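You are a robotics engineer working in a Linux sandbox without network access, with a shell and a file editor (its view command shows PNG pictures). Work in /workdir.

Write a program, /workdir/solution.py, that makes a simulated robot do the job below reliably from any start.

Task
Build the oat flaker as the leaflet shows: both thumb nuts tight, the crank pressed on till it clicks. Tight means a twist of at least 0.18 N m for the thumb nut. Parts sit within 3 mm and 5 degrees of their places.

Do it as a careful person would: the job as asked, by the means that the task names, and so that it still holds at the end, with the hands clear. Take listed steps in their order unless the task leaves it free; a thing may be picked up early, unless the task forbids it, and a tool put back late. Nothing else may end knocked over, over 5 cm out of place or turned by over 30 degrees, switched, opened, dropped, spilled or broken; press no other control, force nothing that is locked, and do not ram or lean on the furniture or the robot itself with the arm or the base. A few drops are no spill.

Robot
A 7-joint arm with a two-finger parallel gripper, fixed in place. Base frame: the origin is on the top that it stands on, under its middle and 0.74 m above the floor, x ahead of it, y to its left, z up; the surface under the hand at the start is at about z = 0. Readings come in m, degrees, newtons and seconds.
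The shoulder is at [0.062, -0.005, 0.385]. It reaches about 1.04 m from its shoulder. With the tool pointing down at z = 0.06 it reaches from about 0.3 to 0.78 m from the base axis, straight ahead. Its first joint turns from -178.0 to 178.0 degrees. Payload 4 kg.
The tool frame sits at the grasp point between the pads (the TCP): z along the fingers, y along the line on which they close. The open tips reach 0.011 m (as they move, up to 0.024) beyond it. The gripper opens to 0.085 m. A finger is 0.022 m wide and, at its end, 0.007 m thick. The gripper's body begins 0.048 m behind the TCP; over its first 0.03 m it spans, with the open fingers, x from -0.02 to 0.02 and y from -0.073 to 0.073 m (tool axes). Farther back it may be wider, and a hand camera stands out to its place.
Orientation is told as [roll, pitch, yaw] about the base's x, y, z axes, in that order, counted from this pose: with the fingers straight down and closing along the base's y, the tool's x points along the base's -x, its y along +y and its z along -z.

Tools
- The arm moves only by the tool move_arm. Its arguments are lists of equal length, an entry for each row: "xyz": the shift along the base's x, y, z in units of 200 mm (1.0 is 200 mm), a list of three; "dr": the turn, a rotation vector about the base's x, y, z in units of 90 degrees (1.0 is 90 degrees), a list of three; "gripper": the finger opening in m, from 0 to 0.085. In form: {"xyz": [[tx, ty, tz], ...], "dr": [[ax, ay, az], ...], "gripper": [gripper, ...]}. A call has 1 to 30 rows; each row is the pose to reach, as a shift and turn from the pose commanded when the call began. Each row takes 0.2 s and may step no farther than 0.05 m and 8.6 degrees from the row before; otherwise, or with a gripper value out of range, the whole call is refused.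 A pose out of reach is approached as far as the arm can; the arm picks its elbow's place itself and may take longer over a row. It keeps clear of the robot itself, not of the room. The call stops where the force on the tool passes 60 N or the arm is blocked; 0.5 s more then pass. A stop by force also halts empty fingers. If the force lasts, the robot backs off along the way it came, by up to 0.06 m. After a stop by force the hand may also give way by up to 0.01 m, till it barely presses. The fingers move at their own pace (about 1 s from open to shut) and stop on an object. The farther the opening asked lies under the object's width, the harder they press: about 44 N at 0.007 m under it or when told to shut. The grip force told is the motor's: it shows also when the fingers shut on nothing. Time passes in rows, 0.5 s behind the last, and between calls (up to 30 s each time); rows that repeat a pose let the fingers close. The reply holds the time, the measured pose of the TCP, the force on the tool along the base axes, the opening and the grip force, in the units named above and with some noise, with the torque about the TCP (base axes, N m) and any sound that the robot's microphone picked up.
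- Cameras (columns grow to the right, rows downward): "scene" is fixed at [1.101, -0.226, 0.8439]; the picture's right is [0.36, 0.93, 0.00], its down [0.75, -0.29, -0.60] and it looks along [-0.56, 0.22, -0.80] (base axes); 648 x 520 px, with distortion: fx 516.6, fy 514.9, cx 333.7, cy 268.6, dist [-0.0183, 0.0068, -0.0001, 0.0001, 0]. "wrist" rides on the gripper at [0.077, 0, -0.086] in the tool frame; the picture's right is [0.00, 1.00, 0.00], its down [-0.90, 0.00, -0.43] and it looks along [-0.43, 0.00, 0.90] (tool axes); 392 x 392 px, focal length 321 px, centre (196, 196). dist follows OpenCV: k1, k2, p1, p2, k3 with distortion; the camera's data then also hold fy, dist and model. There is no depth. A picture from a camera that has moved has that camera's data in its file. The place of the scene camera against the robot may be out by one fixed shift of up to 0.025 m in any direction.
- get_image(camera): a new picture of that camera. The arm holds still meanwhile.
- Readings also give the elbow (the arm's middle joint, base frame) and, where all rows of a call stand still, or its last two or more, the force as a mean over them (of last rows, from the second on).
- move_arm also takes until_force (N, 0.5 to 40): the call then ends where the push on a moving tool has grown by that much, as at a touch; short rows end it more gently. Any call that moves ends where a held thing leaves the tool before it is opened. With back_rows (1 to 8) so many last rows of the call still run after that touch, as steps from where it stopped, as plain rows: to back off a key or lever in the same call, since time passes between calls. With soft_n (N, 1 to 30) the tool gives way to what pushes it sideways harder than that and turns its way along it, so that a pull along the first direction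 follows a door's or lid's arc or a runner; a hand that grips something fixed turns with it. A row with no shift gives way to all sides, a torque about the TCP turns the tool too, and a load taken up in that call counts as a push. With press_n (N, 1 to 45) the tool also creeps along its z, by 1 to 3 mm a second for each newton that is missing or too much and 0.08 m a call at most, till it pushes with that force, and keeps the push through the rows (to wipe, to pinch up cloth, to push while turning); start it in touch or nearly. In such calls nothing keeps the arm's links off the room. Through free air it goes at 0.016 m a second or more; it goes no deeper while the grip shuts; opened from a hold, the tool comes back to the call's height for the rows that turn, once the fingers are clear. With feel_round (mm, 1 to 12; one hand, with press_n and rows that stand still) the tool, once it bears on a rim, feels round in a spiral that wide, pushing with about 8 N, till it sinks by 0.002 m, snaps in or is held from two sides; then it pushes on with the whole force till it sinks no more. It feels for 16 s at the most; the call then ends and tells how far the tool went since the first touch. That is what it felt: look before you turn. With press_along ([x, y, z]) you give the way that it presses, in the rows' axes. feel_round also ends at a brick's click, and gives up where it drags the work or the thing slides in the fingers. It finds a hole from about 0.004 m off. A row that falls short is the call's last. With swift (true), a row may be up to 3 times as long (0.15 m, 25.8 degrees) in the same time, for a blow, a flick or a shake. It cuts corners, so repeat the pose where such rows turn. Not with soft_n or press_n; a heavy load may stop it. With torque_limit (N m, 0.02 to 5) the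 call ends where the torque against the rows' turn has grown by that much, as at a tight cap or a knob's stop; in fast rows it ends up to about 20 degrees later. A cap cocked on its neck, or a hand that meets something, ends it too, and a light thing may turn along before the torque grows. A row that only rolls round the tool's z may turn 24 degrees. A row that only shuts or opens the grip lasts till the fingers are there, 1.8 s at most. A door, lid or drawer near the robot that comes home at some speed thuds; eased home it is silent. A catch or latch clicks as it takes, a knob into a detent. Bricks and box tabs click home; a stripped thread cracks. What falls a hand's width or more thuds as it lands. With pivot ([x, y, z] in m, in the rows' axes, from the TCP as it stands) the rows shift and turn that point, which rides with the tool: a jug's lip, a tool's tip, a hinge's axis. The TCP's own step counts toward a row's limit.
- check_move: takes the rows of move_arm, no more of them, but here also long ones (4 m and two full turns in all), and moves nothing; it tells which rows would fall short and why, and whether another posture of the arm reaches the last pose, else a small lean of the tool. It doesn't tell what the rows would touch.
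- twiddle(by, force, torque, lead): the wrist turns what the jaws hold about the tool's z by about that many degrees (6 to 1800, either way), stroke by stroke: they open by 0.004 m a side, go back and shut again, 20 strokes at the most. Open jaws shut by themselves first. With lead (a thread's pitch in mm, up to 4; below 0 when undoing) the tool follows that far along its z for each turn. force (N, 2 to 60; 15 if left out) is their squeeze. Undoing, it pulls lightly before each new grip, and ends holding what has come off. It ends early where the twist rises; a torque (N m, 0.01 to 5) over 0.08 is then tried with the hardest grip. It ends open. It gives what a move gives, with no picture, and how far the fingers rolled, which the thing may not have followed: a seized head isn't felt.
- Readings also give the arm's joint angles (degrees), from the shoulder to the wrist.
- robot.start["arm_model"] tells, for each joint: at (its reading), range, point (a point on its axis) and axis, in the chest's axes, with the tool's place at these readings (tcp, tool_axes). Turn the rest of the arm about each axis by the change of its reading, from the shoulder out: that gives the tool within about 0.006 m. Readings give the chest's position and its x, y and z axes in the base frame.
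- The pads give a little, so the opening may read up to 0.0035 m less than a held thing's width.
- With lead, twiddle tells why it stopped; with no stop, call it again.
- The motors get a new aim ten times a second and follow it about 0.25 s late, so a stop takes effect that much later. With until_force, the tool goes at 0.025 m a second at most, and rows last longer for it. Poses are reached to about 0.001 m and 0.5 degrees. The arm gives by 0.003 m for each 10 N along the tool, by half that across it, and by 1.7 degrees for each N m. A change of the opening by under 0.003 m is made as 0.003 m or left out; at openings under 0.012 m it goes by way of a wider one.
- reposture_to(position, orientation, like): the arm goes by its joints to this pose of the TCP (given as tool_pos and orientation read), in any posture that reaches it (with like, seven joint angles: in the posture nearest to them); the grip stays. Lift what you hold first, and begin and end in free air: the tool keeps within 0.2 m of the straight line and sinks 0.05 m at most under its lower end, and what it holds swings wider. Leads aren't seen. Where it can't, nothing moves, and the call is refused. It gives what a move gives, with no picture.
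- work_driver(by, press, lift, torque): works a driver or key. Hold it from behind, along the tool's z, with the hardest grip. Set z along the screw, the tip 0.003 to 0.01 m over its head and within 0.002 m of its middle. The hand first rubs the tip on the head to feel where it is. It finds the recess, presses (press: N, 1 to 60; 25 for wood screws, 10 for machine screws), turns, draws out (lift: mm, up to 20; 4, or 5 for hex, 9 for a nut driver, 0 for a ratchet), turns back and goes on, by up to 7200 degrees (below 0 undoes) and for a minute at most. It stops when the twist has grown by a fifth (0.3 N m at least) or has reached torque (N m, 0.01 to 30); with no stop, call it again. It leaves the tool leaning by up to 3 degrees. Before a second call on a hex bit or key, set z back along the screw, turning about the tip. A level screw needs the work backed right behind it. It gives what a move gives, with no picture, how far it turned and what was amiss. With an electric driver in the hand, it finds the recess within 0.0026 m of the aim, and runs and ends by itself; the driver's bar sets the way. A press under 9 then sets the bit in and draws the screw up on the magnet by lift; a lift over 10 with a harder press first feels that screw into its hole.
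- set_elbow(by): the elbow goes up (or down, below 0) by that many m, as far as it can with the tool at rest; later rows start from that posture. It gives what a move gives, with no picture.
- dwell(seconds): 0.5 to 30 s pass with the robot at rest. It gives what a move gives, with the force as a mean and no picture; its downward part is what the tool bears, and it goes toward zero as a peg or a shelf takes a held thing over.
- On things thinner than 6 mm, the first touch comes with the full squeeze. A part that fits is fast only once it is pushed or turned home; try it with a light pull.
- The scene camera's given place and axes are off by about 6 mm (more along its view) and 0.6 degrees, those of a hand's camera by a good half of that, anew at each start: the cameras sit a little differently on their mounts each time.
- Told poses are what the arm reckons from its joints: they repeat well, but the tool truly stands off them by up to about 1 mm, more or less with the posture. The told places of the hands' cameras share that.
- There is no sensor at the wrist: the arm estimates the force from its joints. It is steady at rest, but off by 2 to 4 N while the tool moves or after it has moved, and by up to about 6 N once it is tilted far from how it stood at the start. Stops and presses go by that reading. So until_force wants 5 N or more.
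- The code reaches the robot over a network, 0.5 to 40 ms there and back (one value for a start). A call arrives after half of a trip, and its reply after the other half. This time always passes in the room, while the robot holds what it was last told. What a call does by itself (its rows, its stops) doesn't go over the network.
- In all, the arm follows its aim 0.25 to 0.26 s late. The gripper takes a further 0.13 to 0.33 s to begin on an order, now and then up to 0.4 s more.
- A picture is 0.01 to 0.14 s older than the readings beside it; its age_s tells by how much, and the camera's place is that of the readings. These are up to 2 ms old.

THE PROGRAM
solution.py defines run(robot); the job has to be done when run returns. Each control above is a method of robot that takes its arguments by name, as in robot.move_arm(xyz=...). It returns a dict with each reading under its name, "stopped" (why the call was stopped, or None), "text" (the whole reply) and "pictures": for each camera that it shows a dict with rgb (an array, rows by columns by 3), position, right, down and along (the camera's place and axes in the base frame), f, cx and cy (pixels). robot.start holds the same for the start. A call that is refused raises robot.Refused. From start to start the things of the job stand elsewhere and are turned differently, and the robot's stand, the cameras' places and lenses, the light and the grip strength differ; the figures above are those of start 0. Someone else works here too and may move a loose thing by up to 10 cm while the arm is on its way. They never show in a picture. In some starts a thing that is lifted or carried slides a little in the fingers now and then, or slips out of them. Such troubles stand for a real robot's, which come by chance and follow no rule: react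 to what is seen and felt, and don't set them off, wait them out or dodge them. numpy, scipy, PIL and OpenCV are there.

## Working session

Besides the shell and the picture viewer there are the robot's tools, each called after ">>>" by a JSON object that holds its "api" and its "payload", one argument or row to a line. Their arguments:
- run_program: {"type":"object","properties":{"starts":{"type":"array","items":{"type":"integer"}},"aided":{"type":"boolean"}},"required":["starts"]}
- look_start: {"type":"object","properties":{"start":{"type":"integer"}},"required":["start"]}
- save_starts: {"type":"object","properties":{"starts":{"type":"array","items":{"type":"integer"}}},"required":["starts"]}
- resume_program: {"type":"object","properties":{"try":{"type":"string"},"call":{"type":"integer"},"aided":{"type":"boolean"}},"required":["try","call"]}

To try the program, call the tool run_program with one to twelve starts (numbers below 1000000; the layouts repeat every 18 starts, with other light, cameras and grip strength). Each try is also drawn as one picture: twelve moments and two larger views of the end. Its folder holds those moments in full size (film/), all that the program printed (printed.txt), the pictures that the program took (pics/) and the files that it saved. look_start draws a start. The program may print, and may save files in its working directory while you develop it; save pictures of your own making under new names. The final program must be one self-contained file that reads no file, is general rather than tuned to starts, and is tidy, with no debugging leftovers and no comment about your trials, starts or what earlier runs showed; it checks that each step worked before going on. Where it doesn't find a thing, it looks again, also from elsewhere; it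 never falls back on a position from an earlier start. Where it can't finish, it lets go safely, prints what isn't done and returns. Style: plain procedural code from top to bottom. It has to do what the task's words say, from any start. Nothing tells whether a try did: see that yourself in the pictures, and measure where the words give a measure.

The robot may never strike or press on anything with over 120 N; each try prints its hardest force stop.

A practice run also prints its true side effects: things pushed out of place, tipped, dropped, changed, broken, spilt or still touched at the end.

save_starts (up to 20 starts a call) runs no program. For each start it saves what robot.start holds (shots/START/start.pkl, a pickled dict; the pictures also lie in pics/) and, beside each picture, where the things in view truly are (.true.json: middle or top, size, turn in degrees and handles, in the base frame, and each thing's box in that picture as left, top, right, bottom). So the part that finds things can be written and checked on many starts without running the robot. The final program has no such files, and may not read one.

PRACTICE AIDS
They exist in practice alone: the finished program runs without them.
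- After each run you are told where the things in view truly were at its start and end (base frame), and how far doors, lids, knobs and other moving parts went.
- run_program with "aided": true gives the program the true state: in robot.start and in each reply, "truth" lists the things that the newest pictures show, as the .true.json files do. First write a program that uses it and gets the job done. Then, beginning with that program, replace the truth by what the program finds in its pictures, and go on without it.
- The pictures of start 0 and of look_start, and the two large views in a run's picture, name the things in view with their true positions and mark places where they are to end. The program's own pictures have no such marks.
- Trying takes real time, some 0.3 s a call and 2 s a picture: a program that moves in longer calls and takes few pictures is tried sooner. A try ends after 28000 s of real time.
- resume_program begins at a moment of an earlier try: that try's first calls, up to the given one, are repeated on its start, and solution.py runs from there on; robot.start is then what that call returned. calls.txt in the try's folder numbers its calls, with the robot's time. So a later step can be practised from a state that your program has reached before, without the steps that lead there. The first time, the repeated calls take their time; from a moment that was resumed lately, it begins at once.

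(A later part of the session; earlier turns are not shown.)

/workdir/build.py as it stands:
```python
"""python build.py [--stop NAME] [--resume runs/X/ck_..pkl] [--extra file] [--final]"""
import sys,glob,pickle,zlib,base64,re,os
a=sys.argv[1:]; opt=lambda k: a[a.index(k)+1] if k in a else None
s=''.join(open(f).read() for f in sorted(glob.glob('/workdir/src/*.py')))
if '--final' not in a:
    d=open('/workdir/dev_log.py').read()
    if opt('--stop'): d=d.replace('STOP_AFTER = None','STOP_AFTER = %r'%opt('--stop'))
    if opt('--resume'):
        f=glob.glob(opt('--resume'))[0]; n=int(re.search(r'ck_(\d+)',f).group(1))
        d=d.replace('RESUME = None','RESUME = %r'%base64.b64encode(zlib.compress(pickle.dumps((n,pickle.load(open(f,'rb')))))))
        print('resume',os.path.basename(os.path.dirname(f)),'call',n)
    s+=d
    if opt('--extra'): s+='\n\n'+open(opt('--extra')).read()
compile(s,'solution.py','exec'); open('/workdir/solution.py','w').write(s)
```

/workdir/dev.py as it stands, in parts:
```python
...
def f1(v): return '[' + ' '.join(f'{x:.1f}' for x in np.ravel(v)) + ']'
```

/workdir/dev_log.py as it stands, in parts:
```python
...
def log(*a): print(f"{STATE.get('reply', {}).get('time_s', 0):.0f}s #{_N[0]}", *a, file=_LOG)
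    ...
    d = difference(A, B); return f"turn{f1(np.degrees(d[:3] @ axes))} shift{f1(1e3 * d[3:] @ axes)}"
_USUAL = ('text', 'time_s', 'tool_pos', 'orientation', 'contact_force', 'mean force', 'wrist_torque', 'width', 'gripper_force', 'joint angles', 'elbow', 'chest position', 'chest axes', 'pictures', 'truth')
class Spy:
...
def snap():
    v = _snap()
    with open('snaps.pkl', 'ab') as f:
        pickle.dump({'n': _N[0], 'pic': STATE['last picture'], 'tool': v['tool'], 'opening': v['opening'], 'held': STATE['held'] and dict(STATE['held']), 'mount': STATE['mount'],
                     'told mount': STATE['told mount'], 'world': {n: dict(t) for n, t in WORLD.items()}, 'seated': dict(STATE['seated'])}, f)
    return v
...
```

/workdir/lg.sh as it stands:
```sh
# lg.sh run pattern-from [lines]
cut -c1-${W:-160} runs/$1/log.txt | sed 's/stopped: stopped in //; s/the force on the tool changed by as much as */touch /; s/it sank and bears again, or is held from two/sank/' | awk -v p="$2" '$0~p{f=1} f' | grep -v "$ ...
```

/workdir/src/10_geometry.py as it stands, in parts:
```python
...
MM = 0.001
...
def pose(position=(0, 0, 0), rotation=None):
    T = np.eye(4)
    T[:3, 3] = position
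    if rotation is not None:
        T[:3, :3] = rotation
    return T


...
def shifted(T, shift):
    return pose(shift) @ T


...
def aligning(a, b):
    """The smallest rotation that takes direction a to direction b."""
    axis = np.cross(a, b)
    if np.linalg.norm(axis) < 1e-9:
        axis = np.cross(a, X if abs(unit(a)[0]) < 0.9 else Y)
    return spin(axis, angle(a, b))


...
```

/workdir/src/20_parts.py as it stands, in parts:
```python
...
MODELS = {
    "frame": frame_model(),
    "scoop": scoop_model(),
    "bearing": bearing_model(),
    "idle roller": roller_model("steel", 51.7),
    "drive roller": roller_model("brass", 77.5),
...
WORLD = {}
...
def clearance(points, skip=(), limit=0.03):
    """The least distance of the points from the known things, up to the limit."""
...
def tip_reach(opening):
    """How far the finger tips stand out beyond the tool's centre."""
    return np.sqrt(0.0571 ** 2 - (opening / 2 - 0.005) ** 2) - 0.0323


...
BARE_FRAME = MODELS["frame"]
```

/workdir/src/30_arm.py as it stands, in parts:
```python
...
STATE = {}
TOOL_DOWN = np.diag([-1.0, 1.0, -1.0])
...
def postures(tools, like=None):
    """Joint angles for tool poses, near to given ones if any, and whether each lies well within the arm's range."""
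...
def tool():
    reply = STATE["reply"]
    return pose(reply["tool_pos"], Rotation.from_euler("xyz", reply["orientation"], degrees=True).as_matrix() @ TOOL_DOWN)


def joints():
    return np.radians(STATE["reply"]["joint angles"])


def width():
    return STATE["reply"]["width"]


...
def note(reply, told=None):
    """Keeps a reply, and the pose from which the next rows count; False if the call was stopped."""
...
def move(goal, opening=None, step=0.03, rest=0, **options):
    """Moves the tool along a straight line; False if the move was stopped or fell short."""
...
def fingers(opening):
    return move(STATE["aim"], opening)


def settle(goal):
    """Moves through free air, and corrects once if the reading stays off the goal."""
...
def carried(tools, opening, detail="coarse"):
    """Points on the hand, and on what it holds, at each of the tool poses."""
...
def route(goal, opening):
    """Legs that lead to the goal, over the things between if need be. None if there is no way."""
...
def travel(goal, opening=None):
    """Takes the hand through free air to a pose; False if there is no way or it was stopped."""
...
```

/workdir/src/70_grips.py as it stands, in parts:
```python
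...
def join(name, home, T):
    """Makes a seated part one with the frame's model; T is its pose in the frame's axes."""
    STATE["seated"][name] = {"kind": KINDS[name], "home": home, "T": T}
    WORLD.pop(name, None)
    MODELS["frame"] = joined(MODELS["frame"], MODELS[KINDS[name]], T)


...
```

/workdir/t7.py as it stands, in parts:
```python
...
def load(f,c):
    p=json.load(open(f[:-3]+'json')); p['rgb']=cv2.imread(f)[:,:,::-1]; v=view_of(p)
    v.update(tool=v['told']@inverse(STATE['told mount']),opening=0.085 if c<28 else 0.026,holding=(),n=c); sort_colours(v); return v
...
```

```bash
cd /workdir && W=230 V=zzzz bash lg.sh 021_start9 '#45[5-9]' 130
```

```text
1138s #457    feel left 1.0 F [-0.3 -2.9 2.8]
1138s #457 in mouth [72.0 -15.5 88.0] F [2.7 1.1 2.8] | ["joints allow a turn about the tool's z of: [140.0, -340.0]"]
1138s #457   bring_to_seat True
1138s #458    get_image stopped: None F None w None {'taken': ''}
1138s #458 [[0.42, -0.096, 0.088]] [[0.46, -0.01, 0.076]] [[0.441, -0.013, 0.101]]
1139s #459 push mouth [70.0 -15.4 88.0] F [1.0 1.0 0.6] | ["joints allow a turn about the tool's z of: [140.0, -340.0]"]
1140s #460 push mouth [69.3 -15.3 87.9] F [1.9 0.9 2.8] | ["joints allow a turn about the tool's z of: [140.0, -340.0]"]
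1141s #461 push mouth [68.3 -16.0 88.3] F [2.0 2.6 1.3] | ["joints allow a turn about the tool's z of: [140.0, -340.0]"]
1142s #462 push mouth [67.4 -15.5 88.0] F [2.4 2.1 3.4] | ["joints allow a turn about the tool's z of: [140.0, -340.0]"]
1142s #463    move_arm stopped: None F [1.0, -5.0, 3.1] w 0.0191 {'heard': 'snap'}
1143s #463 push mouth [66.3 -15.2 88.8] F [3.9 3.3 3.2] | ["joints allow a turn about the tool's z of: [140.0, -340.0]", 'heard: snap']
1144s #464 push mouth [66.2 -15.2 88.8] F [6.2 2.8 4.2] | ["joints allow a turn about the tool's z of: [140.0, -340.0]"]
1146s #465 push mouth [66.1 -15.1 88.8] F [8.7 2.2 4.5] | ["joints allow a turn about the tool's z of: [140.0, -340.0]"]
1147s #466 push mouth [66.1 -15.1 88.8] F [10.2 2.8 4.7] | ["joints allow a turn about the tool's z of: [140.0, -340.0]"]
1148s #467 push mouth [66.0 -15.1 88.8] F [12.7 2.2 4.9] | ["joints allow a turn about the tool's z of: [130.0, -340.0]"]
1149s #468 push mouth [65.9 -15.1 88.8] F [15.2 1.7 5.4] | ["joints allow a turn about the tool's z of: [130.0, -340.0]"]
1149s #469    get_image stopped: None F None w None {'taken': ''}
1149s #469 [[0.424, -0.09, 0.088]] [[0.46, -0.01, 0.076]] [[0.441, -0.013, 0.101]]
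1150s #470 pull mouth [65.8 -15.1 88.8] F [12.8 2.2 5.2] | ["joints allow a turn about the tool's z of: [130.0, -340.0]"]
1151s #471 pull mouth [65.8 -15.1 88.8] F [10.1 2.9 4.8] | ["joints allow a turn about the tool's z of: [140.0, -340.0]"]
1152s #472 pull mouth [65.7 -15.1 88.6] F [7.6 3.5 4.5] | ["joints allow a turn about the tool's z of: [140.0, -340.0]"]
1153s #473 pull mouth [65.6 -15.2 88.5] F [6.1 2.9 4.3] | ["joints allow a turn about the tool's z of: [140.0, -340.0]"]
1154s #474 pull mouth [65.7 -15.2 88.5] F [3.6 3.6 4.1] | ["joints allow a turn about the tool's z of: [140.0, -340.0]"]
1156s #475 pull mouth [65.9 -15.4 88.4] F [0.8 4.5 4.0] | ["joints allow a turn about the tool's z of: [140.0, -340.0]"]
1157s #476 pull mouth [66.4 -15.5 88.3] F [-0.6 3.7 4.3] | ["joints allow a turn about the tool's z of: [140.0, -340.0]"]
1158s #477 pull mouth [67.5 -15.5 88.4] F [-1.4 3.2 4.7] | ["joints allow a turn about the tool's z of: [140.0, -340.0]"]
1159s #478 pull mouth [68.7 -15.5 88.3] F [-1.3 3.2 4.8] | ["joints allow a turn about the tool's z of: [140.0, -340.0]"]
1160s #479 pull mouth [69.7 -15.3 88.3] F [-2.0 3.2 4.7] | ["joints allow a turn about the tool's z of: [140.0, -340.0]"]
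1161s #480 pull mouth [70.2 -14.8 88.2] F [-5.1 3.6 3.6] | ["joints allow a turn about the tool's z of: [140.0, -340.0]"]
1162s #481 pull mouth [70.8 -14.2 87.8] F [-7.9 5.5 2.8] | ["joints allow a turn about the tool's z of: [140.0, -340.0]"]
1164s #482 pull mouth [70.9 -14.0 87.7] F [-9.5 6.4 1.2] | ["joints allow a turn about the tool's z of: [140.0, -340.0]"]
1165s #483 pull mouth [71.2 -13.9 87.7] F [-10.4 6.7 0.4] | ["joints allow a turn about the tool's z of: [140.0, -340.0]"]
1165s #484    get_image stopped: None F None w None {'taken': ''}
1165s #484 [[0.422, -0.096, 0.087]] [[0.461, -0.012, 0.076]] [[0.44, -0.018, 0.101]]
1166s #485 push mouth [71.0 -14.2 87.7] F [-9.5 6.8 1.0] | ["joints allow a turn about the tool's z of: [140.0, -340.0]"]
1167s #486 push mouth [70.9 -14.4 87.8] F [-8.1 5.8 1.1] | ["joints allow a turn about the tool's z of: [140.0, -340.0]"]
1168s #487 push mouth [70.8 -14.8 88.0] F [-5.1 4.8 1.7] | ["joints allow a turn about the tool's z of: [140.0, -340.0]"]
1169s #488 push mouth [70.0 -15.4 88.3] F [-2.0 3.6 4.7] | ["joints allow a turn about the tool's z of: [140.0, -340.0]"]
1170s #489 push mouth [69.7 -16.0 88.2] F [-1.2 3.2 5.4] | ["joints allow a turn about the tool's z of: [140.0, -340.0]"]
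1172s #490 push mouth [69.5 -16.0 88.2] F [0.1 2.7 5.5] | ["joints allow a turn about the tool's z of: [140.0, -340.0]"]
1173s #491 push mouth [69.4 -16.0 88.3] F [1.6 2.9 5.7] | ["joints allow a turn about the tool's z of: [140.0, -340.0]"]
1174s #492 push mouth [67.6 -16.0 88.3] F [2.2 2.8 4.9] | ["joints allow a turn about the tool's z of: [140.0, -340.0]"]
1175s #493 push mouth [66.2 -15.9 88.4] F [3.0 2.0 5.5] | ["joints allow a turn about the tool's z of: [140.0, -340.0]"]
1176s #494 push mouth [66.1 -15.9 88.4] F [3.4 2.1 5.6] | ["joints allow a turn about the tool's z of: [140.0, -340.0]"]
1177s #495 push mouth [66.1 -15.9 88.4] F [5.8 1.5 6.0] | ["joints allow a turn about the tool's z of: [140.0, -340.0]"]
1178s #496 push mouth [65.9 -15.7 88.4] F [8.4 0.9 6.2] | ["joints allow a turn about the tool's z of: [140.0, -340.0]"]
1179s #497 slant mouth [66.0 -15.7 88.4] F [11.3 1.7 8.6] | ["joints allow a turn about the tool's z of: [130.0, -340.0]"]
1180s #498 slant mouth [65.8 -15.7 88.4] F [12.6 0.4 9.0] | ["joints allow a turn about the tool's z of: [130.0, -340.0]"]
1182s #499 slant mouth [65.8 -15.6 88.4] F [14.1 0.7 11.4] | ["joints allow a turn about the tool's z of: [130.0, -340.0]"]
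1183s #500 slant mouth [65.4 -15.4 88.4] F [16.7 -0.4 14.1] | ["joints allow a turn about the tool's z of: [130.0, -340.0]"]
1183s #501    get_image stopped: None F None w None {'taken': ''}
1183s #501 [[0.423, -0.09, 0.088]] [[0.46, -0.01, 0.076]] [[0.441, -0.012, 0.101]]
1184s #502 slant mouth [65.3 -15.3 88.2] F [19.1 -1.5 16.5] | ["joints allow a turn about the tool's z of: [130.0, -340.0]"]
1185s #503 slant mouth [64.4 -15.3 88.1] F [20.0 -0.8 16.7] | ["joints allow a turn about the tool's z of: [130.0, -340.0]"]
1186s #504 slant mouth [63.4 -15.2 87.9] F [20.4 -0.5 18.9] | ["joints allow a turn about the tool's z of: [130.0, -340.0]"]
1187s #505 slant mouth [62.4 -15.1 87.9] F [21.1 -0.6 21.2] | ["joints allow a turn about the tool's z of: [130.0, -340.0]"]
1187s #506    get_image stopped: None F None w None {'taken': ''}
1187s #506 [[0.425, -0.088, 0.088]] [[0.462, -0.008, 0.076]] [[0.443, -0.01, 0.101]]
1188s #507 slant mouth [61.7 -15.0 87.5] F [21.1 -0.5 21.3] | ["joints allow a turn about the tool's z of: [130.0, -340.0]"]
1190s #508 slant mouth [56.0 -14.1 87.4] F [16.2 0.2 22.5] | ["joints allow a turn about the tool's z of: [130.0, -340.0]"]
1191s #509 slant mouth [55.9 -14.1 87.0] F [16.4 -0.1 25.0] | ["joints allow a turn about the tool's z of: [130.0, -340.0]"]
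1192s #510 slant mouth [55.7 -14.2 86.9] F [17.8 0.5 25.6] | ["joints allow a turn about the tool's z of: [130.0, -340.0]"]
1192s #511    get_image stopped: None F None w None {'taken': ''}
1192s #511 [[0.429, -0.083, 0.088]] [[0.466, -0.003, 0.076]] [[0.447, -0.005, 0.101]]
1192s #512    get_image stopped: None F None w None {'taken': ''}
1192s #512 [[0.429, -0.083, 0.088]] [[0.466, -0.002, 0.076]] [[0.447, -0.005, 0.101]]
1193s #513 relax mouth [55.7 -14.2 86.9] F [8.6 1.6 6.7] | ["joints allow a turn about the tool's z of: [130.0, -340.0]"]
1194s #514 pull mouth [55.7 -14.1 86.9] F [6.1 2.1 6.3] | ["joints allow a turn about the tool's z of: [130.0, -340.0]"]
1195s #515 pull mouth [55.8 -14.1 86.9] F [4.7 1.6 6.2] | ["joints allow a turn about the tool's z of: [130.0, -340.0]"]
1196s #516 pull mouth [55.8 -14.2 86.9] F [2.2 2.2 5.8] | ["joints allow a turn about the tool's z of: [130.0, -340.0]"]
1198s #517 pull mouth [56.0 -14.0 86.9] F [-0.0 3.1 5.2] | ["joints allow a turn about the tool's z of: [130.0, -340.0]"]
1199s #518 pull mouth [56.3 -13.6 86.7] F [-0.3 2.6 5.1] | ["joints allow a turn about the tool's z of: [130.0, -340.0]"]
1200s #519 pull mouth [56.7 -13.7 86.7] F [-0.9 3.1 5.2] | ["joints allow a turn about the tool's z of: [130.0, -340.0]"]
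1201s #520 pull mouth [58.5 -14.4 86.8] F [-0.5 2.5 5.1] | ["joints allow a turn about the tool's z of: [130.0, -340.0]"]
1202s #521 pull mouth [59.6 -13.8 86.6] F [-1.0 2.2 5.2] | ["joints allow a turn about the tool's z of: [130.0, -340.0]"]
1203s #522 pull mouth [60.0 -13.7 86.6] F [-1.6 2.8 5.6] | ["joints allow a turn about the tool's z of: [130.0, -340.0]"]
1204s #523 pull mouth [61.1 -13.4 86.2] F [-2.9 4.9 3.7] | ["joints allow a turn about the tool's z of: [140.0, -340.0]"]
1205s #524 pull mouth [61.4 -13.0 86.1] F [-4.3 4.7 2.0] | ["joints allow a turn about the tool's z of: [140.0, -340.0]"]
1206s #525 pull mouth [61.4 -13.0 86.4] F [-5.7 5.6 1.8] | ["joints allow a turn about the tool's z of: [140.0, -340.0]"]
1208s #526 pull mouth [61.5 -13.1 86.4] F [-8.4 6.1 1.6] | ["joints allow a turn about the tool's z of: [140.0, -340.0]"]
1209s #527 pull mouth [61.6 -13.1 86.4] F [-10.9 6.6 1.3] | ["joints allow a turn about the tool's z of: [140.0, -340.0]"]
1209s #528    get_image stopped: None F None w None {'taken': ''}
1209s #528 [[0.428, -0.089, 0.087]] [[0.466, -0.005, 0.076]] [[0.446, -0.011, 0.101]]
1212s #530   let_go None
1212s #530 FAILED crank
```

```bash
cd /workdir
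W=330 V=zzzz bash lg.sh 019_start9 'INSTALL nut 1' 50; ls runs/019_start9 | grep ck_
```

```text
476s #266 INSTALL nut 1
482s #270    recognise nut 1 q=0.97 ('[738.5 277.9 20.8]', 'up [-0.0 0.2 10.0]')
482s #270   locate nut 1 True turn[-0.0 -0.0 -1.3] shift[-0.9 -0.6 -0.0] ERR[0.5 -1.1 -0.2]
482s #270   plan nut 1 cost 7.5 x2 w25 G[0.0 -0.2 28.9] dir[0.0 2.6 -9.7] tilts 15,15 open 39 1s
492s #276    feel left 1.0 F [1.7 -1.6 1.0]
495s #279    grip q=0.82 turn[-0.0 0.9 -0.0] shift[0.5 -0.1 0.0] ERR[-0.2 1.3 0.1]
495s #279   take nut 1 True w 0.0254 F 29.2
498s #281    grip q=0.80 turn[-0.0 0.2 -0.0] shift[0.1 -0.1 0.0] ERR[-0.2 1.2 0.2]
502s #284    feel left 0.7 F [0.4 -1.8 3.6]
504s #286   let_go None
504s #286   set_down True
510s #290    recognise nut 1 q=0.97 ('[599.2 172.4 21.0]', 'up [0.0 -0.0 10.0]')
510s #290   locate nut 1 True turn[0.1 0.4 115.1] shift[0.3 -1.5 0.1] ERR[0.2 -1.6 0.0]
510s #290   plan nut 1 cost 3.6 x1 w25 G[0.0 0.0 28.3] dir[0.0 0.0 -10.0] tilts 0,1 open 39 0s
517s #294    feel left 1.2 F [-1.1 -1.1 1.9]
520s #297    grip q=0.76 turn[-0.0 -0.2 -0.0] shift[0.1 -0.1 0.0] ERR[-0.3 0.9 0.6]
520s #297   take nut 1 True w 0.0254 F 29.8
522s #299    grip q=0.75 turn[0.0 -0.6 -0.0] shift[-0.2 -0.0 0.0] ERR[-0.6 0.9 0.7]
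522s #299    frame True turn[-0.0 0.0 0.0] shift[0.2 1.2 -0.0] ERR[0.9 1.1 1.5]
525s #302    feel left 0.6 F [0.2 -1.0 1.2]
525s #303    grip q=0.81 turn[-0.0 3.5 -0.0] shift[1.8 -0.0 -2.0] ERR[0.6 0.8 -1.3]
525s #303    frame True turn[0.0 0.0 0.1] shift[-0.3 -0.1 0.0] ERR[0.9 0.8 1.5]
528s #306    feel left 0.5 F [0.1 -1.2 0.8]
528s #306   bring_to_seat True
528s #306 nut at [-42.5 -0.3 124.5] tcp [-42.0 -0.7 150.8]
528s #307    move_arm row 4: touch F [-0.4, -1.4, 1.4] w 0.0254 {}
530s #307    feel left 6.6 F [-0.4 -1.4 1.4]
530s #307 nut at [-42.3 -0.2 123.3] tcp [-41.8 -0.6 149.5]
530s #308    grip q=0.87 turn[0.0 1.9 -0.0] shift[0.5 -0.0 -0.1] ERR[1.7 1.3 -2.3]
530s #309    twiddle {'by': 720, 'force': 15, 'torque': 0.25, 'lead': 1.25} time_s: 580.2 | tool_pos: [0.4812, 0.0269, 0.1608] | orientation: [0.0, 2.9, 0.7] | contact_force: [-0.2, -1.6, 0.3] | mean force: [-0.38, -1.76, 0.11] | wrist_torque: [0.24, -0.02, -0.14] | width: 0.0382 | gripper_force: 0.1 | joint angles: [35.0, 44.6,
580s #310 seen [-42.2 -0.2 118.0] 0.63 tcp [-41.9 -0.2 148.7] true [[0.562, 0.047, 0.021], [0.48, 0.027, 0.138]]
580s #311    twiddle {'by': 720, 'force': 15, 'torque': 0.25, 'lead': 1.25} time_s: 640.0 | tool_pos: [0.4812, 0.0262, 0.1603] | orientation: [1.1, 2.9, 0.9] | contact_force: [0.3, -2.2, 0.4] | mean force: [0.2, -2.25, 0.37] | wrist_torque: [0.32, 0.03, -0.11] | width: 0.0382 | gripper_force: 0.1 | joint angles: [33.8, 44.4, 48.
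640s #312 seen [-42.1 -0.2 115.1] 0.56 tcp [-41.3 0.1 148.2] true [[0.562, 0.047, 0.021], [0.48, 0.027, 0.135]]
640s #313    twiddle {'by': 720, 'force': 15, 'torque': 0.25, 'lead': 1.25} time_s: 699.8 | tool_pos: [0.4814, 0.0261, 0.1596] | orientation: [1.8, 3.0, 0.8] | contact_force: [0.9, -3.0, 0.1] | mean force: [0.86, -3.17, 0.11] | wrist_torque: [0.5, 0.05, -0.12] | width: 0.0382 | gripper_force: 0.1 | joint angles: [32.9, 44.4, 47.
700s #314 seen [-42.0 -0.2 114.0] 0.63 tcp [-41.3 0.4 147.5] true [[0.562, 0.047, 0.021], [0.48, 0.027, 0.133]]
700s #315    twiddle {'by': 720, 'force': 15, 'torque': 0.25, 'lead': 1.25} time_s: 721.6 | tool_pos: [0.4809, 0.0262, 0.1595] | orientation: [-1.2, -3.0, 173.8] | contact_force: [-0.2, -1.4, 0.9] | mean force: [-0.06, -1.35, 0.94] | wrist_torque: [0.23, -0.06, -0.07] | width: 0.0382 | gripper_force: 0.1 | joint angles: [2.8, 36
722s #316 seen [-41.8 -0.1 115.3] 0.75 tcp [-41.2 -0.1 147.4] true [[0.562, 0.047, 0.021], [0.48, 0.027, 0.133]]
726s #321    frame True turn[-0.0 0.0 0.0] shift[0.7 0.1 -0.0] ERR[0.9 1.2 1.6]
726s #321   check_seat nut 1 True turn[0.0 0.0 0.0] shift[0.2 -0.4 0.0] seen turn[1.0 0.6 -0.0] shift[0.2 -0.4 1.7] ERR[0.6 -1.0 -1.8]
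726s #321 INSTALLED nut 1
726s #321 INSTALL nut 2
733s #326    recognise nut 2 q=0.96 ('[562.1 46.5 20.9]', 'up [-0.0 0.0 10.0]')
733s #326   locate nut 2 True turn[2.4 2.4 104.4] shift[-0.4 0.9 -0.5] ERR[0.1 -0.5 -0.1]
733s #326   plan nut 2 cost 3.6 x1 w25 G[0.0 0.0 28.3] dir[0.0 0.0 -10.0] tilts 0,1 open 39 1s
744s #332    feel left 0.9 F [0.6 -1.8 0.9]
746s #335    grip q=0.91 turn[0.0 -1.5 0.0] shift[-0.4 -0.1 -0.0] ERR[-0.8 0.5 0.1]
746s #335   take nut 2 True w 0.0257 F 29.6
751s #338    grip q=0.74 turn[-0.0 0.6 -0.0] shift[0.2 -0.0 0.0] ERR[0.1 1.6 0.5]
751s #338    frame True turn[0.0 0.0 0.1] shift[-0.6 0.2 0.0] ERR[1.1 1.0 1.6]
755s #341    feel left 0.8 F [0.1 -2.5 0.6]
ck_0266_nut1.pkl
ck_0321_nut2.pkl
ck_0360_hopper.pkl
ck_0389_lid.pkl
ck_0416_end.pkl
```

```bash
cd /workdir && grep twiddle runs/019_start9/log.txt | sed 's/joint angles.*chest axes: \[[^|]*|//' | cut -c1-600; W=200 V=twiddle bash lg.sh 019_start9 '#341' 22
```

```text
530s #309    twiddle {'by': 720, 'force': 15, 'torque': 0.25, 'lead': 1.25} time_s: 580.2 | tool_pos: [0.4812, 0.0269, 0.1608] | orientation: [0.0, 2.9, 0.7] | contact_force: [-0.2, -1.6, 0.3] | mean force: [-0.38, -1.76, 0.11] | wrist_torque: [0.24, -0.02, -0.14] | width: 0.0382 | gripper_force: 0.1 |  fingers rolled: 720.0 | strokes: 5
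580s #311    twiddle {'by': 720, 'force': 15, 'torque': 0.25, 'lead': 1.25} time_s: 640.0 | tool_pos: [0.4812, 0.0262, 0.1603] | orientation: [1.1, 2.9, 0.9] | contact_force: [0.3, -2.2, 0.4] | mean force: [0.2, -2.25, 0.37] | wrist_torque: [0.32, 0.03, -0.11] | width: 0.0382 | gripper_force: 0.1 |  fingers rolled: 720.0 | strokes: 5
640s #313    twiddle {'by': 720, 'force': 15, 'torque': 0.25, 'lead': 1.25} time_s: 699.8 | tool_pos: [0.4814, 0.0261, 0.1596] | orientation: [1.8, 3.0, 0.8] | contact_force: [0.9, -3.0, 0.1] | mean force: [0.86, -3.17, 0.11] | wrist_torque: [0.5, 0.05, -0.12] | width: 0.0382 | gripper_force: 0.1 |  fingers rolled: 720.0 | strokes: 5
700s #315    twiddle {'by': 720, 'force': 15, 'torque': 0.25, 'lead': 1.25} time_s: 721.6 | tool_pos: [0.4809, 0.0262, 0.1595] | orientation: [-1.2, -3.0, 173.8] | contact_force: [-0.2, -1.4, 0.9] | mean force: [-0.06, -1.35, 0.94] | wrist_torque: [0.23, -0.06, -0.07] | width: 0.0382 | gripper_force: 0.1 |  fingers rolled: 2.0 | strokes: 2 | stopped: the twist at the wrist rose to the torque asked for
760s #348    twiddle {'by': 720, 'force': 15, 'torque': 0.25, 'lead': 2.0} time_s: 809.5 | tool_pos: [0.4401, -0.0464, 0.1631] | orientation: [-1.3, -0.3, 1.3] | contact_force: [0.2, -2.1, 0.9] | mean force: [0.16, -2.21, 0.92] | wrist_torque: [0.41, -0.14, -0.18] | width: 0.0382 | gripper_force: 0.1 |  fingers rolled: 720.0 | strokes: 5
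810s #350    twiddle {'by': 720, 'force': 15, 'torque': 0.25, 'lead': 2.0} time_s: 870.0 | tool_pos: [0.4399, -0.0461, 0.1608] | orientation: [-1.8, -0.6, 1.1] | contact_force: [0.0, -2.2, 1.6] | mean force: [-0.02, -2.27, 1.61] | wrist_torque: [0.35, -0.05, -0.11] | width: 0.0382 | gripper_force: 0.2 |  fingers rolled: 720.0 | strokes: 5
870s #352    twiddle {'by': 720, 'force': 15, 'torque': 0.25, 'lead': 2.0} time_s: 929.6 | tool_pos: [0.4404, -0.0461, 0.159] | orientation: [-2.3, -1.0, 0.9] | contact_force: [0.8, -1.8, 1.0] | mean force: [0.62, -1.78, 0.95] | wrist_torque: [0.39, -0.03, -0.1] | width: 0.0382 | gripper_force: 0.1 |  fingers rolled: 720.0 | strokes: 5
930s #354    twiddle {'by': 720, 'force': 15, 'torque': 0.25, 'lead': 2.0} time_s: 966.8 | tool_pos: [0.4392, -0.0456, 0.1588] | orientation: [-0.1, 2.7, 117.6] | contact_force: [1.4, -1.7, -0.2] | mean force: [1.35, -1.77, -0.15] | wrist_torque: [0.36, 0.11, -0.27] | width: 0.0382 | gripper_force: 0.0 |  fingers rolled: 231.0 | strokes: 4 | stopped: the twist at the wrist rose to the torque asked for
755s #341    feel left 0.8 F [0.1 -2.5 0.6]
755s #342    grip q=0.76 turn[-0.0 0.3 -0.0] shift[-0.0 -0.0 0.0] ERR[-0.4 1.5 -0.3]
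755s #342    frame True turn[-0.0 0.0 -0.1] shift[0.0 -0.0 0.0] ERR[1.1 1.0 1.5]
757s #345    move_arm row 2: touch F [0.6, -2.0, 1.1] w 0.0257 {}
758s #345    feel left 0.1 F [0.6 -2.0 1.1]
758s #345   bring_to_seat True
758s #345 nut at [42.0 -0.1 124.9] tcp [42.0 0.1 153.5]
758s #346    move_arm row 5: touch F [1.2, -1.6, -0.9] w 0.0257 {}
760s #346    feel left 7.2 F [1.2 -1.6 -0.9]
760s #346 nut at [42.0 -0.2 124.1] tcp [42.0 -0.2 152.7]
760s #347    grip q=0.76 turn[-0.0 -2.3 0.0] shift[-0.9 -0.0 -0.0] ERR[-0.6 1.5 0.2]
810s #349 seen [42.1 -0.3 118.6] 0.68 tcp [42.0 -1.4 150.2] true [[0.44, -0.047, 0.139], [0.48, 0.027, 0.133]]
870s #351 seen [42.2 -0.3 115.7] 0.67 tcp [41.8 -1.8 147.9] true [[0.44, -0.047, 0.136], [0.48, 0.027, 0.133]]
930s #353 seen [42.3 -0.4 113.3] 0.64 tcp [41.6 -1.3 146.1] true [[0.44, -0.047, 0.134], [0.48, 0.027, 0.133]]
967s #355 seen [42.4 -0.5 113.8] 0.75 tcp [41.7 -2.6 145.9] true [[0.44, -0.047, 0.133], [0.48, 0.027, 0.133]]
973s #360    frame True turn[-0.0 0.0 0.0] shift[0.2 -0.5 -0.0] ERR[1.2 -0.7 1.3]
973s #360   check_seat nut 2 True turn[0.0 0.0 0.0] shift[0.4 -0.4 0.0] seen turn[0.9 0.2 -0.0] shift[0.7 -0.5 0.8] ERR[0.2 -0.5 -1.0]
973s #360 INSTALLED nut 2
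973s #360 INSTALL hopper
980s #364    recognise hopper q=1.01 ('[485.8 266.3 47.2]', 'up [0.0 0.0 10.0]')
980s #364   locate hopper True turn[0.5 0.5 -14.0] shift[-0.9 -0.8 -0.5] ERR[-0.2 -1.7 0.2]
980s #364   plan hopper cost 3.8 x1 w58 G[0.0 0.0 65.5] dir[0.0 0.0 -10.0] tilts 0,1 open 72 0s
```

```bash
cd /workdir && cat > e8.py <<'E'
def nuts():
    STATE['robot'].get_image(camera='scene'); snap()
    return [(t['centre'][2], t['yaw']) for t in sorted((t for t in STATE['truth'] if t['name'] == 'thumb nut'), key=lambda t: t['centre'][0])]
def install(name):
    robot = STATE['robot']; F = WORLD['frame']['T']
    for x, seq in ((-42, [(60, t) for t in (0.25, 0.3, 0.3, 0.35, 0.4, 0.5, 0.6, 0.8, 1.0)]), (42, [(-90, 1.0)] + [(180, t) for t in (0.05, 0.1, 0.14, 0.18, 0.25, 0.3, 0.35, 0.4, 0.5)])):
        P = F @ pose(np.array([x, 0, 115.5]) * MM + tip_reach(0.0254) * Z); P[:3, :3] = aligning(Z, F[:3, 2]) @ TOOL_DOWN
        log('travel', travel(shifted(P, 0.05 * Z), 0.038)); log(nuts())
        for by, t in seq:
            settle(P)
            r = robot.twiddle(by=by, force=15, torque=t, lead=1.25 * np.sign(by)); note(r); STATE['opening'] = width()
            if width() < 0.03: fingers(0.038)
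            log('T', t, nuts())
            if 'heard' in r: break
        move(shifted(tool(), 0.05 * Z))
    return False
E
sed -i "s/'pictures', 'truth')$/'pictures', 'truth', 'taken')/" dev_log.py && python build.py --resume 'runs/019_start9/ck_0360*.pkl' --extra e8.py
```

```text
resume 019_start9 call 360
```

>>> {"api": "resume_program", "payload": {
  "try": "019_start9",
  "call": 360,
  "aided": true
}}

```text
start 9: the program ran to its end; ended at 1346 s after 96 calls; force stops 0; side effects: none; picture: runs/022_start9/film.png
truly, at the start (base frame, m): flaker frame middle [0.46, -0.01, 0.076], turned -119.0 degrees; flake scoop middle [0.213, -0.19, 0.032], turned 46.0 degrees; bearing bar middle [0.617, 0.14, 0.025], turned 171.0 degrees; keeper bar middle [0.343, 0.118, 0.02], turned -172.0 degrees; bearing bar middle [0.421, 0.189, 0.025], turned -84.0 degrees; keeper bar middle [0.71, 0.218, 0.02], turned -166.0 degrees; drive roller middle [0.682, 0.3, 0.029], turned -44.0 degrees; idle roller middle [0.29, -0.104, 0.029], turned -44.0 degrees; bridge plate middle [0.296, 0.015, 0.026], turned 46.0 degrees; hopper middle [0.486, 0.268, 0.047], turned 128.0 degrees; hopper lid middle [0.556, 0.396, 0.024], turned 106.0 degrees; thumb nut middle [0.562, 0.047, 0.021], turned -134.0 degrees; thumb nut middle [0.738, 0.279, 0.021], turned -144.0 degrees; crank handle middle [0.688, 0.411, 0.024], turned 136.0 degrees; flaker board middle [0.465, 0.11, 0.011], turned 46.0 degrees
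truly, at the end (base frame, m): flaker frame middle [0.46, -0.01, 0.076], turned -119.0 degrees; flake scoop middle [0.449, -0.003, 0.048], turned -119.0 degrees; bearing bar middle [0.481, 0.026, 0.095], turned 61.0 degrees; keeper bar middle [0.48, 0.027, 0.112], turned -119.0 degrees; bearing bar middle [0.44, -0.047, 0.095], turned -119.0 degrees; keeper bar middle [0.439, -0.047, 0.112], turned 61.0 degrees; drive roller middle [0.44, -0.015, 0.101], turned 151.0 degrees; idle roller middle [0.474, -0.018, 0.101], turned -30.0 degrees; bridge plate middle [0.461, -0.01, 0.122], turned -119.0 degrees; hopper middle [0.486, 0.268, 0.047], turned 128.0 degrees; hopper lid middle [0.555, 0.398, 0.024], turned 107.0 degrees; thumb nut middle [0.44, -0.047, 0.133], turned -79.0 degrees; thumb nut middle [0.48, 0.027, 0.133], turned -174.0 degrees; crank handle middle [0.688, 0.411, 0.024], turned 136.0 degrees; flaker board middle [0.465, 0.11, 0.011], turned 46.0 degrees; flaker leaflet middle [0.308, 0.353, 0.133], turned 46.0 degrees
Not fitted: scoop, bearing 1, bearing 2, idle roller, drive roller, keeper 1, keeper 2, bridge, nut 1, nut 2, hopper, lid, crank
```

```bash
cd /workdir && W=250 V=zzzz bash lg.sh 022_start9 'travel' 70 | sed "s/'force': 15, //; s/the twist at the wrist rose to the torque asked for/ROSE/"
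```

```text
973s #360    travel failed
973s #360 travel False
973s #362 [(0.133, -76.0), (0.133, -170.0)]
978s #364    twiddle {'by': 60, 'torque': 0.25, 'lead': np.float64(1.25)} ROSE {'fingers rolled': 2.0, 'strokes': 2} w 0.0382 tq [0.55, -0.12, -0.16]
996s #366 T 0.25 [(0.133, -76.0), (0.133, -172.0)]
998s #369    twiddle {'by': 60, 'torque': 0.3, 'lead': np.float64(1.25)} ROSE {'fingers rolled': 34.0, 'strokes': 4} w 0.0382 tq [0.18, 0.08, -0.11]
1033s #371 T 0.3 [(0.133, -76.0), (0.133, -173.0)]
1035s #374    twiddle {'by': 60, 'torque': 0.3, 'lead': np.float64(1.25)} ROSE {'fingers rolled': 23.0, 'strokes': 2} w 0.0382 tq [0.31, 0.06, -0.18]
1056s #376 T 0.3 [(0.133, -76.0), (0.133, -173.0)]
1058s #379    twiddle {'by': 60, 'torque': 0.35, 'lead': np.float64(1.25)} ROSE {'fingers rolled': 11.0, 'strokes': 2} w 0.0382 tq [0.33, -0.02, -0.09]
1076s #381 T 0.35 [(0.133, -76.0), (0.133, -173.0)]
1078s #384    twiddle {'by': 60, 'torque': 0.4, 'lead': np.float64(1.25)} None {'fingers rolled': 60.0, 'strokes': 2} w 0.0382 tq [0.35, 0.07, -0.12]
1093s #386 T 0.4 [(0.133, -76.0), (0.133, -173.0)]
1094s #389    twiddle {'by': 60, 'torque': 0.5, 'lead': np.float64(1.25)} None {'fingers rolled': 60.0, 'strokes': 2} w 0.0382 tq [0.25, 0.1, -0.23]
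1109s #391 T 0.5 [(0.133, -76.0), (0.133, -174.0)]
1111s #394    twiddle {'by': 60, 'torque': 0.6, 'lead': np.float64(1.25)} None {'fingers rolled': 60.0, 'strokes': 2} w 0.0386 tq [0.31, 0.11, -0.08]
1125s #396 T 0.6 [(0.133, -76.0), (0.133, -174.0)]
1126s #398    twiddle {'by': 60, 'torque': 0.8, 'lead': np.float64(1.25)} None {'fingers rolled': 60.0, 'strokes': 2} w 0.0386 tq [0.28, -0.03, 0.0]
1140s #400 T 0.8 [(0.133, -76.0), (0.133, -174.0)]
1141s #403    twiddle {'by': 60, 'torque': 1.0, 'lead': np.float64(1.25)} None {'fingers rolled': 60.0, 'strokes': 2} w 0.0382 tq [0.29, 0.04, -0.17]
1155s #405 T 1.0 [(0.133, -76.0), (0.133, -175.0)]
1156s #406    travel failed
1156s #406 travel False
1156s #408 [(0.133, -76.0), (0.133, -175.0)]
1159s #411    twiddle {'by': -90, 'torque': 1.0, 'lead': np.float64(-1.25)} the grip shut on nothing {'fingers rolled': 0.0, 'strokes': 0} w 0.0 tq [0.4, -0.21, -0.15]
1162s #414 T 1.0 [(0.133, -76.0), (0.133, -175.0)]
1164s #417    twiddle {'by': 180, 'torque': 0.05, 'lead': np.float64(1.25)} ROSE {'fingers rolled': 1.0, 'strokes': 2} w 0.0382 tq [0.22, -0.01, -0.19]
1176s #419 T 0.05 [(0.133, -76.0), (0.133, -175.0)]
1177s #421    twiddle {'by': 180, 'torque': 0.1, 'lead': np.float64(1.25)} ROSE {'fingers rolled': 1.0, 'strokes': 2} w 0.0382 tq [0.24, 0.07, -0.14]
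1189s #423 T 0.1 [(0.133, -76.0), (0.133, -175.0)]
1190s #425    twiddle {'by': 180, 'torque': 0.14, 'lead': np.float64(1.25)} ROSE {'fingers rolled': 0.0, 'strokes': 2} w 0.0382 tq [0.38, -0.2, -0.13]
1201s #427 T 0.14 [(0.133, -76.0), (0.133, -175.0)]
1202s #429    twiddle {'by': 180, 'torque': 0.18, 'lead': np.float64(1.25)} ROSE {'fingers rolled': 2.0, 'strokes': 2} w 0.0382 tq [0.26, -0.06, -0.21]
1214s #431 T 0.18 [(0.133, -76.0), (0.133, -174.0)]
1216s #434    twiddle {'by': 180, 'torque': 0.25, 'lead': np.float64(1.25)} ROSE {'fingers rolled': 1.0, 'strokes': 2} w 0.0382 tq [0.22, 0.01, -0.15]
1228s #436 T 0.25 [(0.133, -76.0), (0.133, -174.0)]
1230s #439    twiddle {'by': 180, 'torque': 0.3, 'lead': np.float64(1.25)} ROSE {'fingers rolled': 1.0, 'strokes': 2} w 0.0382 tq [0.36, 0.06, -0.16]
1242s #441 T 0.3 [(0.133, -76.0), (0.133, -174.0)]
1243s #444    twiddle {'by': 180, 'torque': 0.35, 'lead': np.float64(1.25)} None {'fingers rolled': 180.0, 'strokes': 5} w 0.0382 tq [0.44, 0.23, -0.04]
1282s #446 T 0.35 [(0.133, -78.0), (0.133, -174.0)]
1283s #448    twiddle {'by': 180, 'torque': 0.4, 'lead': np.float64(1.25)} None {'fingers rolled': 180.0, 'strokes': 5} w 0.0386 tq [0.33, 0.07, -0.17]
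1322s #450 T 0.4 [(0.133, -79.0), (0.133, -174.0)]
1324s #452    twiddle {'by': 180, 'torque': 0.5, 'lead': np.float64(1.25)} None {'fingers rolled': 180.0, 'strokes': 2} w 0.0382 tq [0.21, -0.03, -0.08]
1344s #454 T 0.5 [(0.133, -79.0), (0.133, -174.0)]
```

```bash
cd /workdir
cat dev.py | head -70; grep -h "take .* True" runs/017*/log.txt | awk '{print $NF}' | sort -n | uniq -c | awk '{printf "%s ", $2}'; cat t11.py
```

```text
import os,glob,pickle,json,time
os.environ['OMP_NUM_THREADS']='1'; os.environ['OPENBLAS_NUM_THREADS']='1'
for _f in sorted(glob.glob('/workdir/src/*.py')): exec(compile(open(_f).read(),_f,'exec'))
class FakeRobot:
    def __init__(s,start): s.start=start
def truth_of(i):
    t={}
    for j in (i%18,i%18+18):
        for c in ('scene','wrist'):
            for k,x in enumerate(json.load(open(f'/workdir/shots/{j}/pics/000_{c}.true.json'))['things']):
                if not any(y['name']==x['name'] and np.abs(np.array(y['centre'])-x['centre']).max()<0.004 for y in t.values()): t[len(t)]=x
    if i%18==8: t[99]=dict(name='flaker board',centre=[0.468,0.1,0.011],yaw=44,tilt=0)
    return list(t.values())
def data_of(i):
    f={0:'009_start18',12:'009_start30'}.get(i, f'010_start{i}' if i<9 else f'011_start{i}')
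    d=pickle.load(open(f'/workdir/runs/{f}/data.pkl','rb'))
    for v in d['survey']+d['frame']+[v for _,vs in d['close'] for v in vs]:
        if v: v['rgb']=v['rgb'].astype(np.float32); v['tone']=16*np.sqrt(v['rgb']+10); v['holding']=()
    connect(FakeRobot(d['start'])); STATE['mount']=STATE['told mount']=d['mount']
    put('board','board',d['board'])
    for v in d['survey']+d['frame']+[v for _,vs in d['close'] for v in vs]: sort_colours(v)
    return d
def tile(ims,n,path):
    ims=[np.clip(i,0,255).astype(np.uint8) for i in ims]
    while len(ims)%n: ims.append(ims[0]*0)
    cv2.imwrite(path,np.vstack([np.hstack(ims[i:i+n]) for i in range(0,len(ims),n)])[:,:,::-1])

KIND={'flaker frame':'frame','flake scoop':'scoop','bearing bar':'bearing','keeper bar':'keeper','drive roller':'drive roller','idle roller':'idle roller','bridge plate':'bridge','hopper':'hopper','hopper lid':'lid','thumb nut':'nut','crank handle':'crank','flaker board':'board','flaker leaflet':'leaflet'}
def truth_pose(t):
    k=KIND[t['name']]; R=spin(Z,t['yaw'])
    if k=='crank': R=R@spin(Z,-90)@spin(X,90)
    if 'roller' in k: R=R@spin(Z,90)
    if k=='board': return pose((*t['centre'][:2],0),R)
    return pose(np.array(t['centre'])-R@MODELS[k]['middle'],R)
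def draw(view,things=None,K=1,skipself=True):
    im=cv2.resize(np.clip(view['rgb'],0,255).astype(np.uint8),None,fx=K,fy=K,interpolation=cv2.INTER_CUBIC)
    for name,th in (things or WORLD).items():
        if th['kind'] in ('table','stand','rest','cradle'): continue
        sh=MODELS[th['kind']]; idx,c=outline(sh,th['T'],view,(name,id(sh)))
        for u in (pixels(view,apply(th['T'],sh['point'][idx]))+0.5)*K-0.5: cv2.circle(im,tuple(int(round(x)) for x in u),0 if K<2 else 1,(255,0,255),-1)
    return im

def classes(v):
    C=np.array([(255,120,0),(255,255,0),(0,200,0),(255,0,0),(200,200,200),(0,80,80),(200,0,200),(20,40,110)],float)
    return np.einsum('chw,ck->hwk',v['colours'].reshape(8,392,392),C).clip(0,255)

def snaps_of(run):
    out=[]
    with open(f'/workdir/runs/{run}/snaps.pkl','rb') as f:
        while True:
            try: out.append(pickle.load(f))
            except EOFError: return out
def restore(s, mount=None):
    """view and world as at that snap"""
    if 'arm' not in STATE: connect(FakeRobot(pickle.load(open('/workdir/shots/15/start.pkl','rb'))))
    WORLD.clear(); WORLD.update({n:dict(t) for n,t in s['world'].items()}); MODELS['frame']=BARE_FRAME; STATE['seated']={}
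    for n,p in s['seated'].items(): join(n,p['home'],p['T'])
    STATE.update(held=s['held'] and dict(s['held']),mount=s['mount'] if mount is None else mount); STATE['told mount']=s['told mount']
    v=view_of(s['pic']); v.update(tool=s['tool'],opening=s['opening'],holding=())
    if s['held']: v['holding']=((MODELS[s['held']['kind']],s['tool']@s['held']['grip']),)
    sort_colours(v); return v
def f1(v): return '[' + ' '.join(f'{x:.1f}' for x in np.ravel(v)) + ']'
22.4 23.8 24.2 25.1 26.4 26.6 26.8 26.9 27.1 27.2 27.4 28.5 28.7 28.8 28.9 29.0 29.1 29.5 29.6 30.0 30.3 34.5 35.6 35.8 38.1 39.7 39.9 40.3 41.0 41.4 41.7 42.5 42.6 42.7 42.8 42.9 43.1 43.3 43.4 exec(open('dev.py').read())
S=snaps_of('017_start7'); s=[x for x in S if x['n']<=146][-1]
connect(FakeRobot(pickle.load(open('/workdir/shots/7/start.pkl','rb'))))
restore(s)
def at(T):
    q,ok=postures(T); STATE['reply']=dict(STATE['reply'],tool_pos=T[:3,3],orientation=Rotation.from_matrix(T[:3,:3]@TOOL_DOWN).as_euler('xyz',degrees=True),**{'joint angles':np.degrees(q[0])},width=0.03); return q[0]
q=at(s['tool'])
p=plan_for('bearing 2'); goal=p['take']['tool']@pose(-BACK_OFF*Z)
qg=postures(goal)[0][0]
print(f1(np.degrees(q)),f1(np.degrees(qg)),f1(1e3*goal[:3,3]),f1(10*goal[:3,2]),f1(1e3*tool()[:3,3]))
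start=tool(); floor=min(start[2,3],goal[2,3])
for level in floor+np.array([0,0.03,0.06,0.1,0.15,0.2,0.27]):
  for back in (0,0.06):
    ends=[shifted(T,Z*max(0,level-T[2,3])-back*T[:3,2]) for T in (start,goal)]
    qs=[postures(T)[0][0] for T in ends]; path=np.linspace(qs[0],qs[1],60); tools=forward(path)[0]
    print(round(level,2),back,[postures(T)[1][0] for T in ends],'sag',round(min(e[2,3] for e in ends)-tools[:,2,3].min(),3),links_clear(path),round(clearance(carried(tools,.03)),3),leg(ends[1],qs[1],goal,.03) is not None,'dev',round(max(np.linalg.norm(np.cross(t[:3,3]-ends[0][:3,3],unit(ends[1][:3,3]-ends[0][:3,3]))) for t in tools),2))
t=time.time(); r=route(goal,0.03); print(time.time()-t, r and [(f1(1e3*l['goal'][:3,3]),l['straight']) for l in r])
s=[x for x in S if x['n']<=128][-1]; restore(s); at(s['tool']); print(STATE['held']['name'])
for spot in free_spots('bearing 2'):
    stop=best_stop('bearing 2',resting_stops('bearing 2',spot),STATE['held']['index'])
    if stop:
        t=time.time(); goal=shifted(stop['part']@inverse(STATE['held']['grip']),0.04*Z); r=route(goal,0.021); print(f1(1e3*goal[:3,3]),f1(10*goal[:3,2]),f1(np.degrees(postures(goal)[0])),time.time()-t, r and [(f1(1e3*l['goal'][:3,3]),l['straight']) for l in r])
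```

```bash
cd /workdir && for r in runs/017*; do echo $r $(grep -h "take .* True" $r/log.txt | awk '{print $(NF-2) ":" $NF}'); done; cat >> dev.py <<'E'
def at(T, w=0.03, q=None):
    q = postures(T)[0][0] if q is None else q
    STATE['reply']=dict(STATE['reply'],tool_pos=T[:3,3],orientation=Rotation.from_matrix(T[:3,:3]@TOOL_DOWN).as_euler('xyz',degrees=True),**{'joint angles':np.degrees(q)},width=w); STATE['aim']=T; return q
def from_ck(pattern):
    keep,world,reply=pickle.load(open(glob.glob(pattern)[0],'rb'))
    STATE.clear(); STATE.update(keep,reply=reply); STATE.setdefault('failed',[]); WORLD.clear(); WORLD.update(world); MODELS['frame']=BARE_FRAME
    for name,part in list(STATE['seated'].items()): join(name,part['home'],part['T'])
E
cat > t13.py <<'E'
exec(open('dev.py').read())
from_ck('runs/019_start9/ck_0360*'); F=WORLD['frame']['T']
print(np.degrees(STATE['arm']['range']).T, f1(np.degrees(joints())))
P = F @ pose(np.array([-42, 0, 115.5]) * MM + tip_reach(0.0254) * Z); P[:3, :3] = aligning(Z, F[:3, 2]) @ TOOL_DOWN
g=shifted(P,0.05*Z); print(postures(g), f1(np.degrees(postures(g)[0])), clearance(carried(g,0.038)), route(g,0.038))
E
python t13.py
```

```text
runs/017_start14 0.0581:26.8 0.0027:22.4 0.016:27.1 0.016:27.4 0.0296:26.4 0.0649:26.6 0.016:27.1 0.016:27.2 0.016:26.6 0.016:26.9
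runs/017_start15 0.0027:38.1 0.016:43.4 0.016:42.6 0.0296:42.8 0.0653:41.7 0.016:43.4 0.016:42.7 0.016:42.6 0.016:43.3 0.016:43.1 0.016:42.6 0.016:42.8 0.016:42.9 0.016:42.7 0.0479:42.5
runs/017_start17 0.0029:35.6 0.0029:35.8 0.016:40.3 0.0168:41.0 0.0296:41.4
runs/017_start2 0.0029:23.8 0.0029:24.2 0.016:28.8 0.016:29.0 0.03:28.8 0.0296:28.9 0.0648:28.5 0.016:29.1 0.016:28.7 0.0481:28.9
runs/017_start7 0.0027:34.5 0.016:39.7 0.016:39.9 0.0207:39.7
runs/017_start9 0.0027:25.1 0.016:29.5 0.016:30.0 0.0296:29.6 0.0647:29.5 0.016:30.0 0.016:30.3 0.048:29.1
[[-175. -126. -175.    2. -175. -117. -175.]
 [ 175.  126.  175.  145.  175.  117.  175.]] [17.5 54.3 5.6 71.1 16.2 91.3 -57.7]
(array([[6.71726829e-02, 5.36177150e-01, 6.84946009e-04, 1.88043409e+00,
        1.30739098e-02, 7.29074915e-01, 3.06525821e+00]]), array([False])) [3.8 30.7 0.0 107.7 0.7 41.8 175.6] 0.03 None
```

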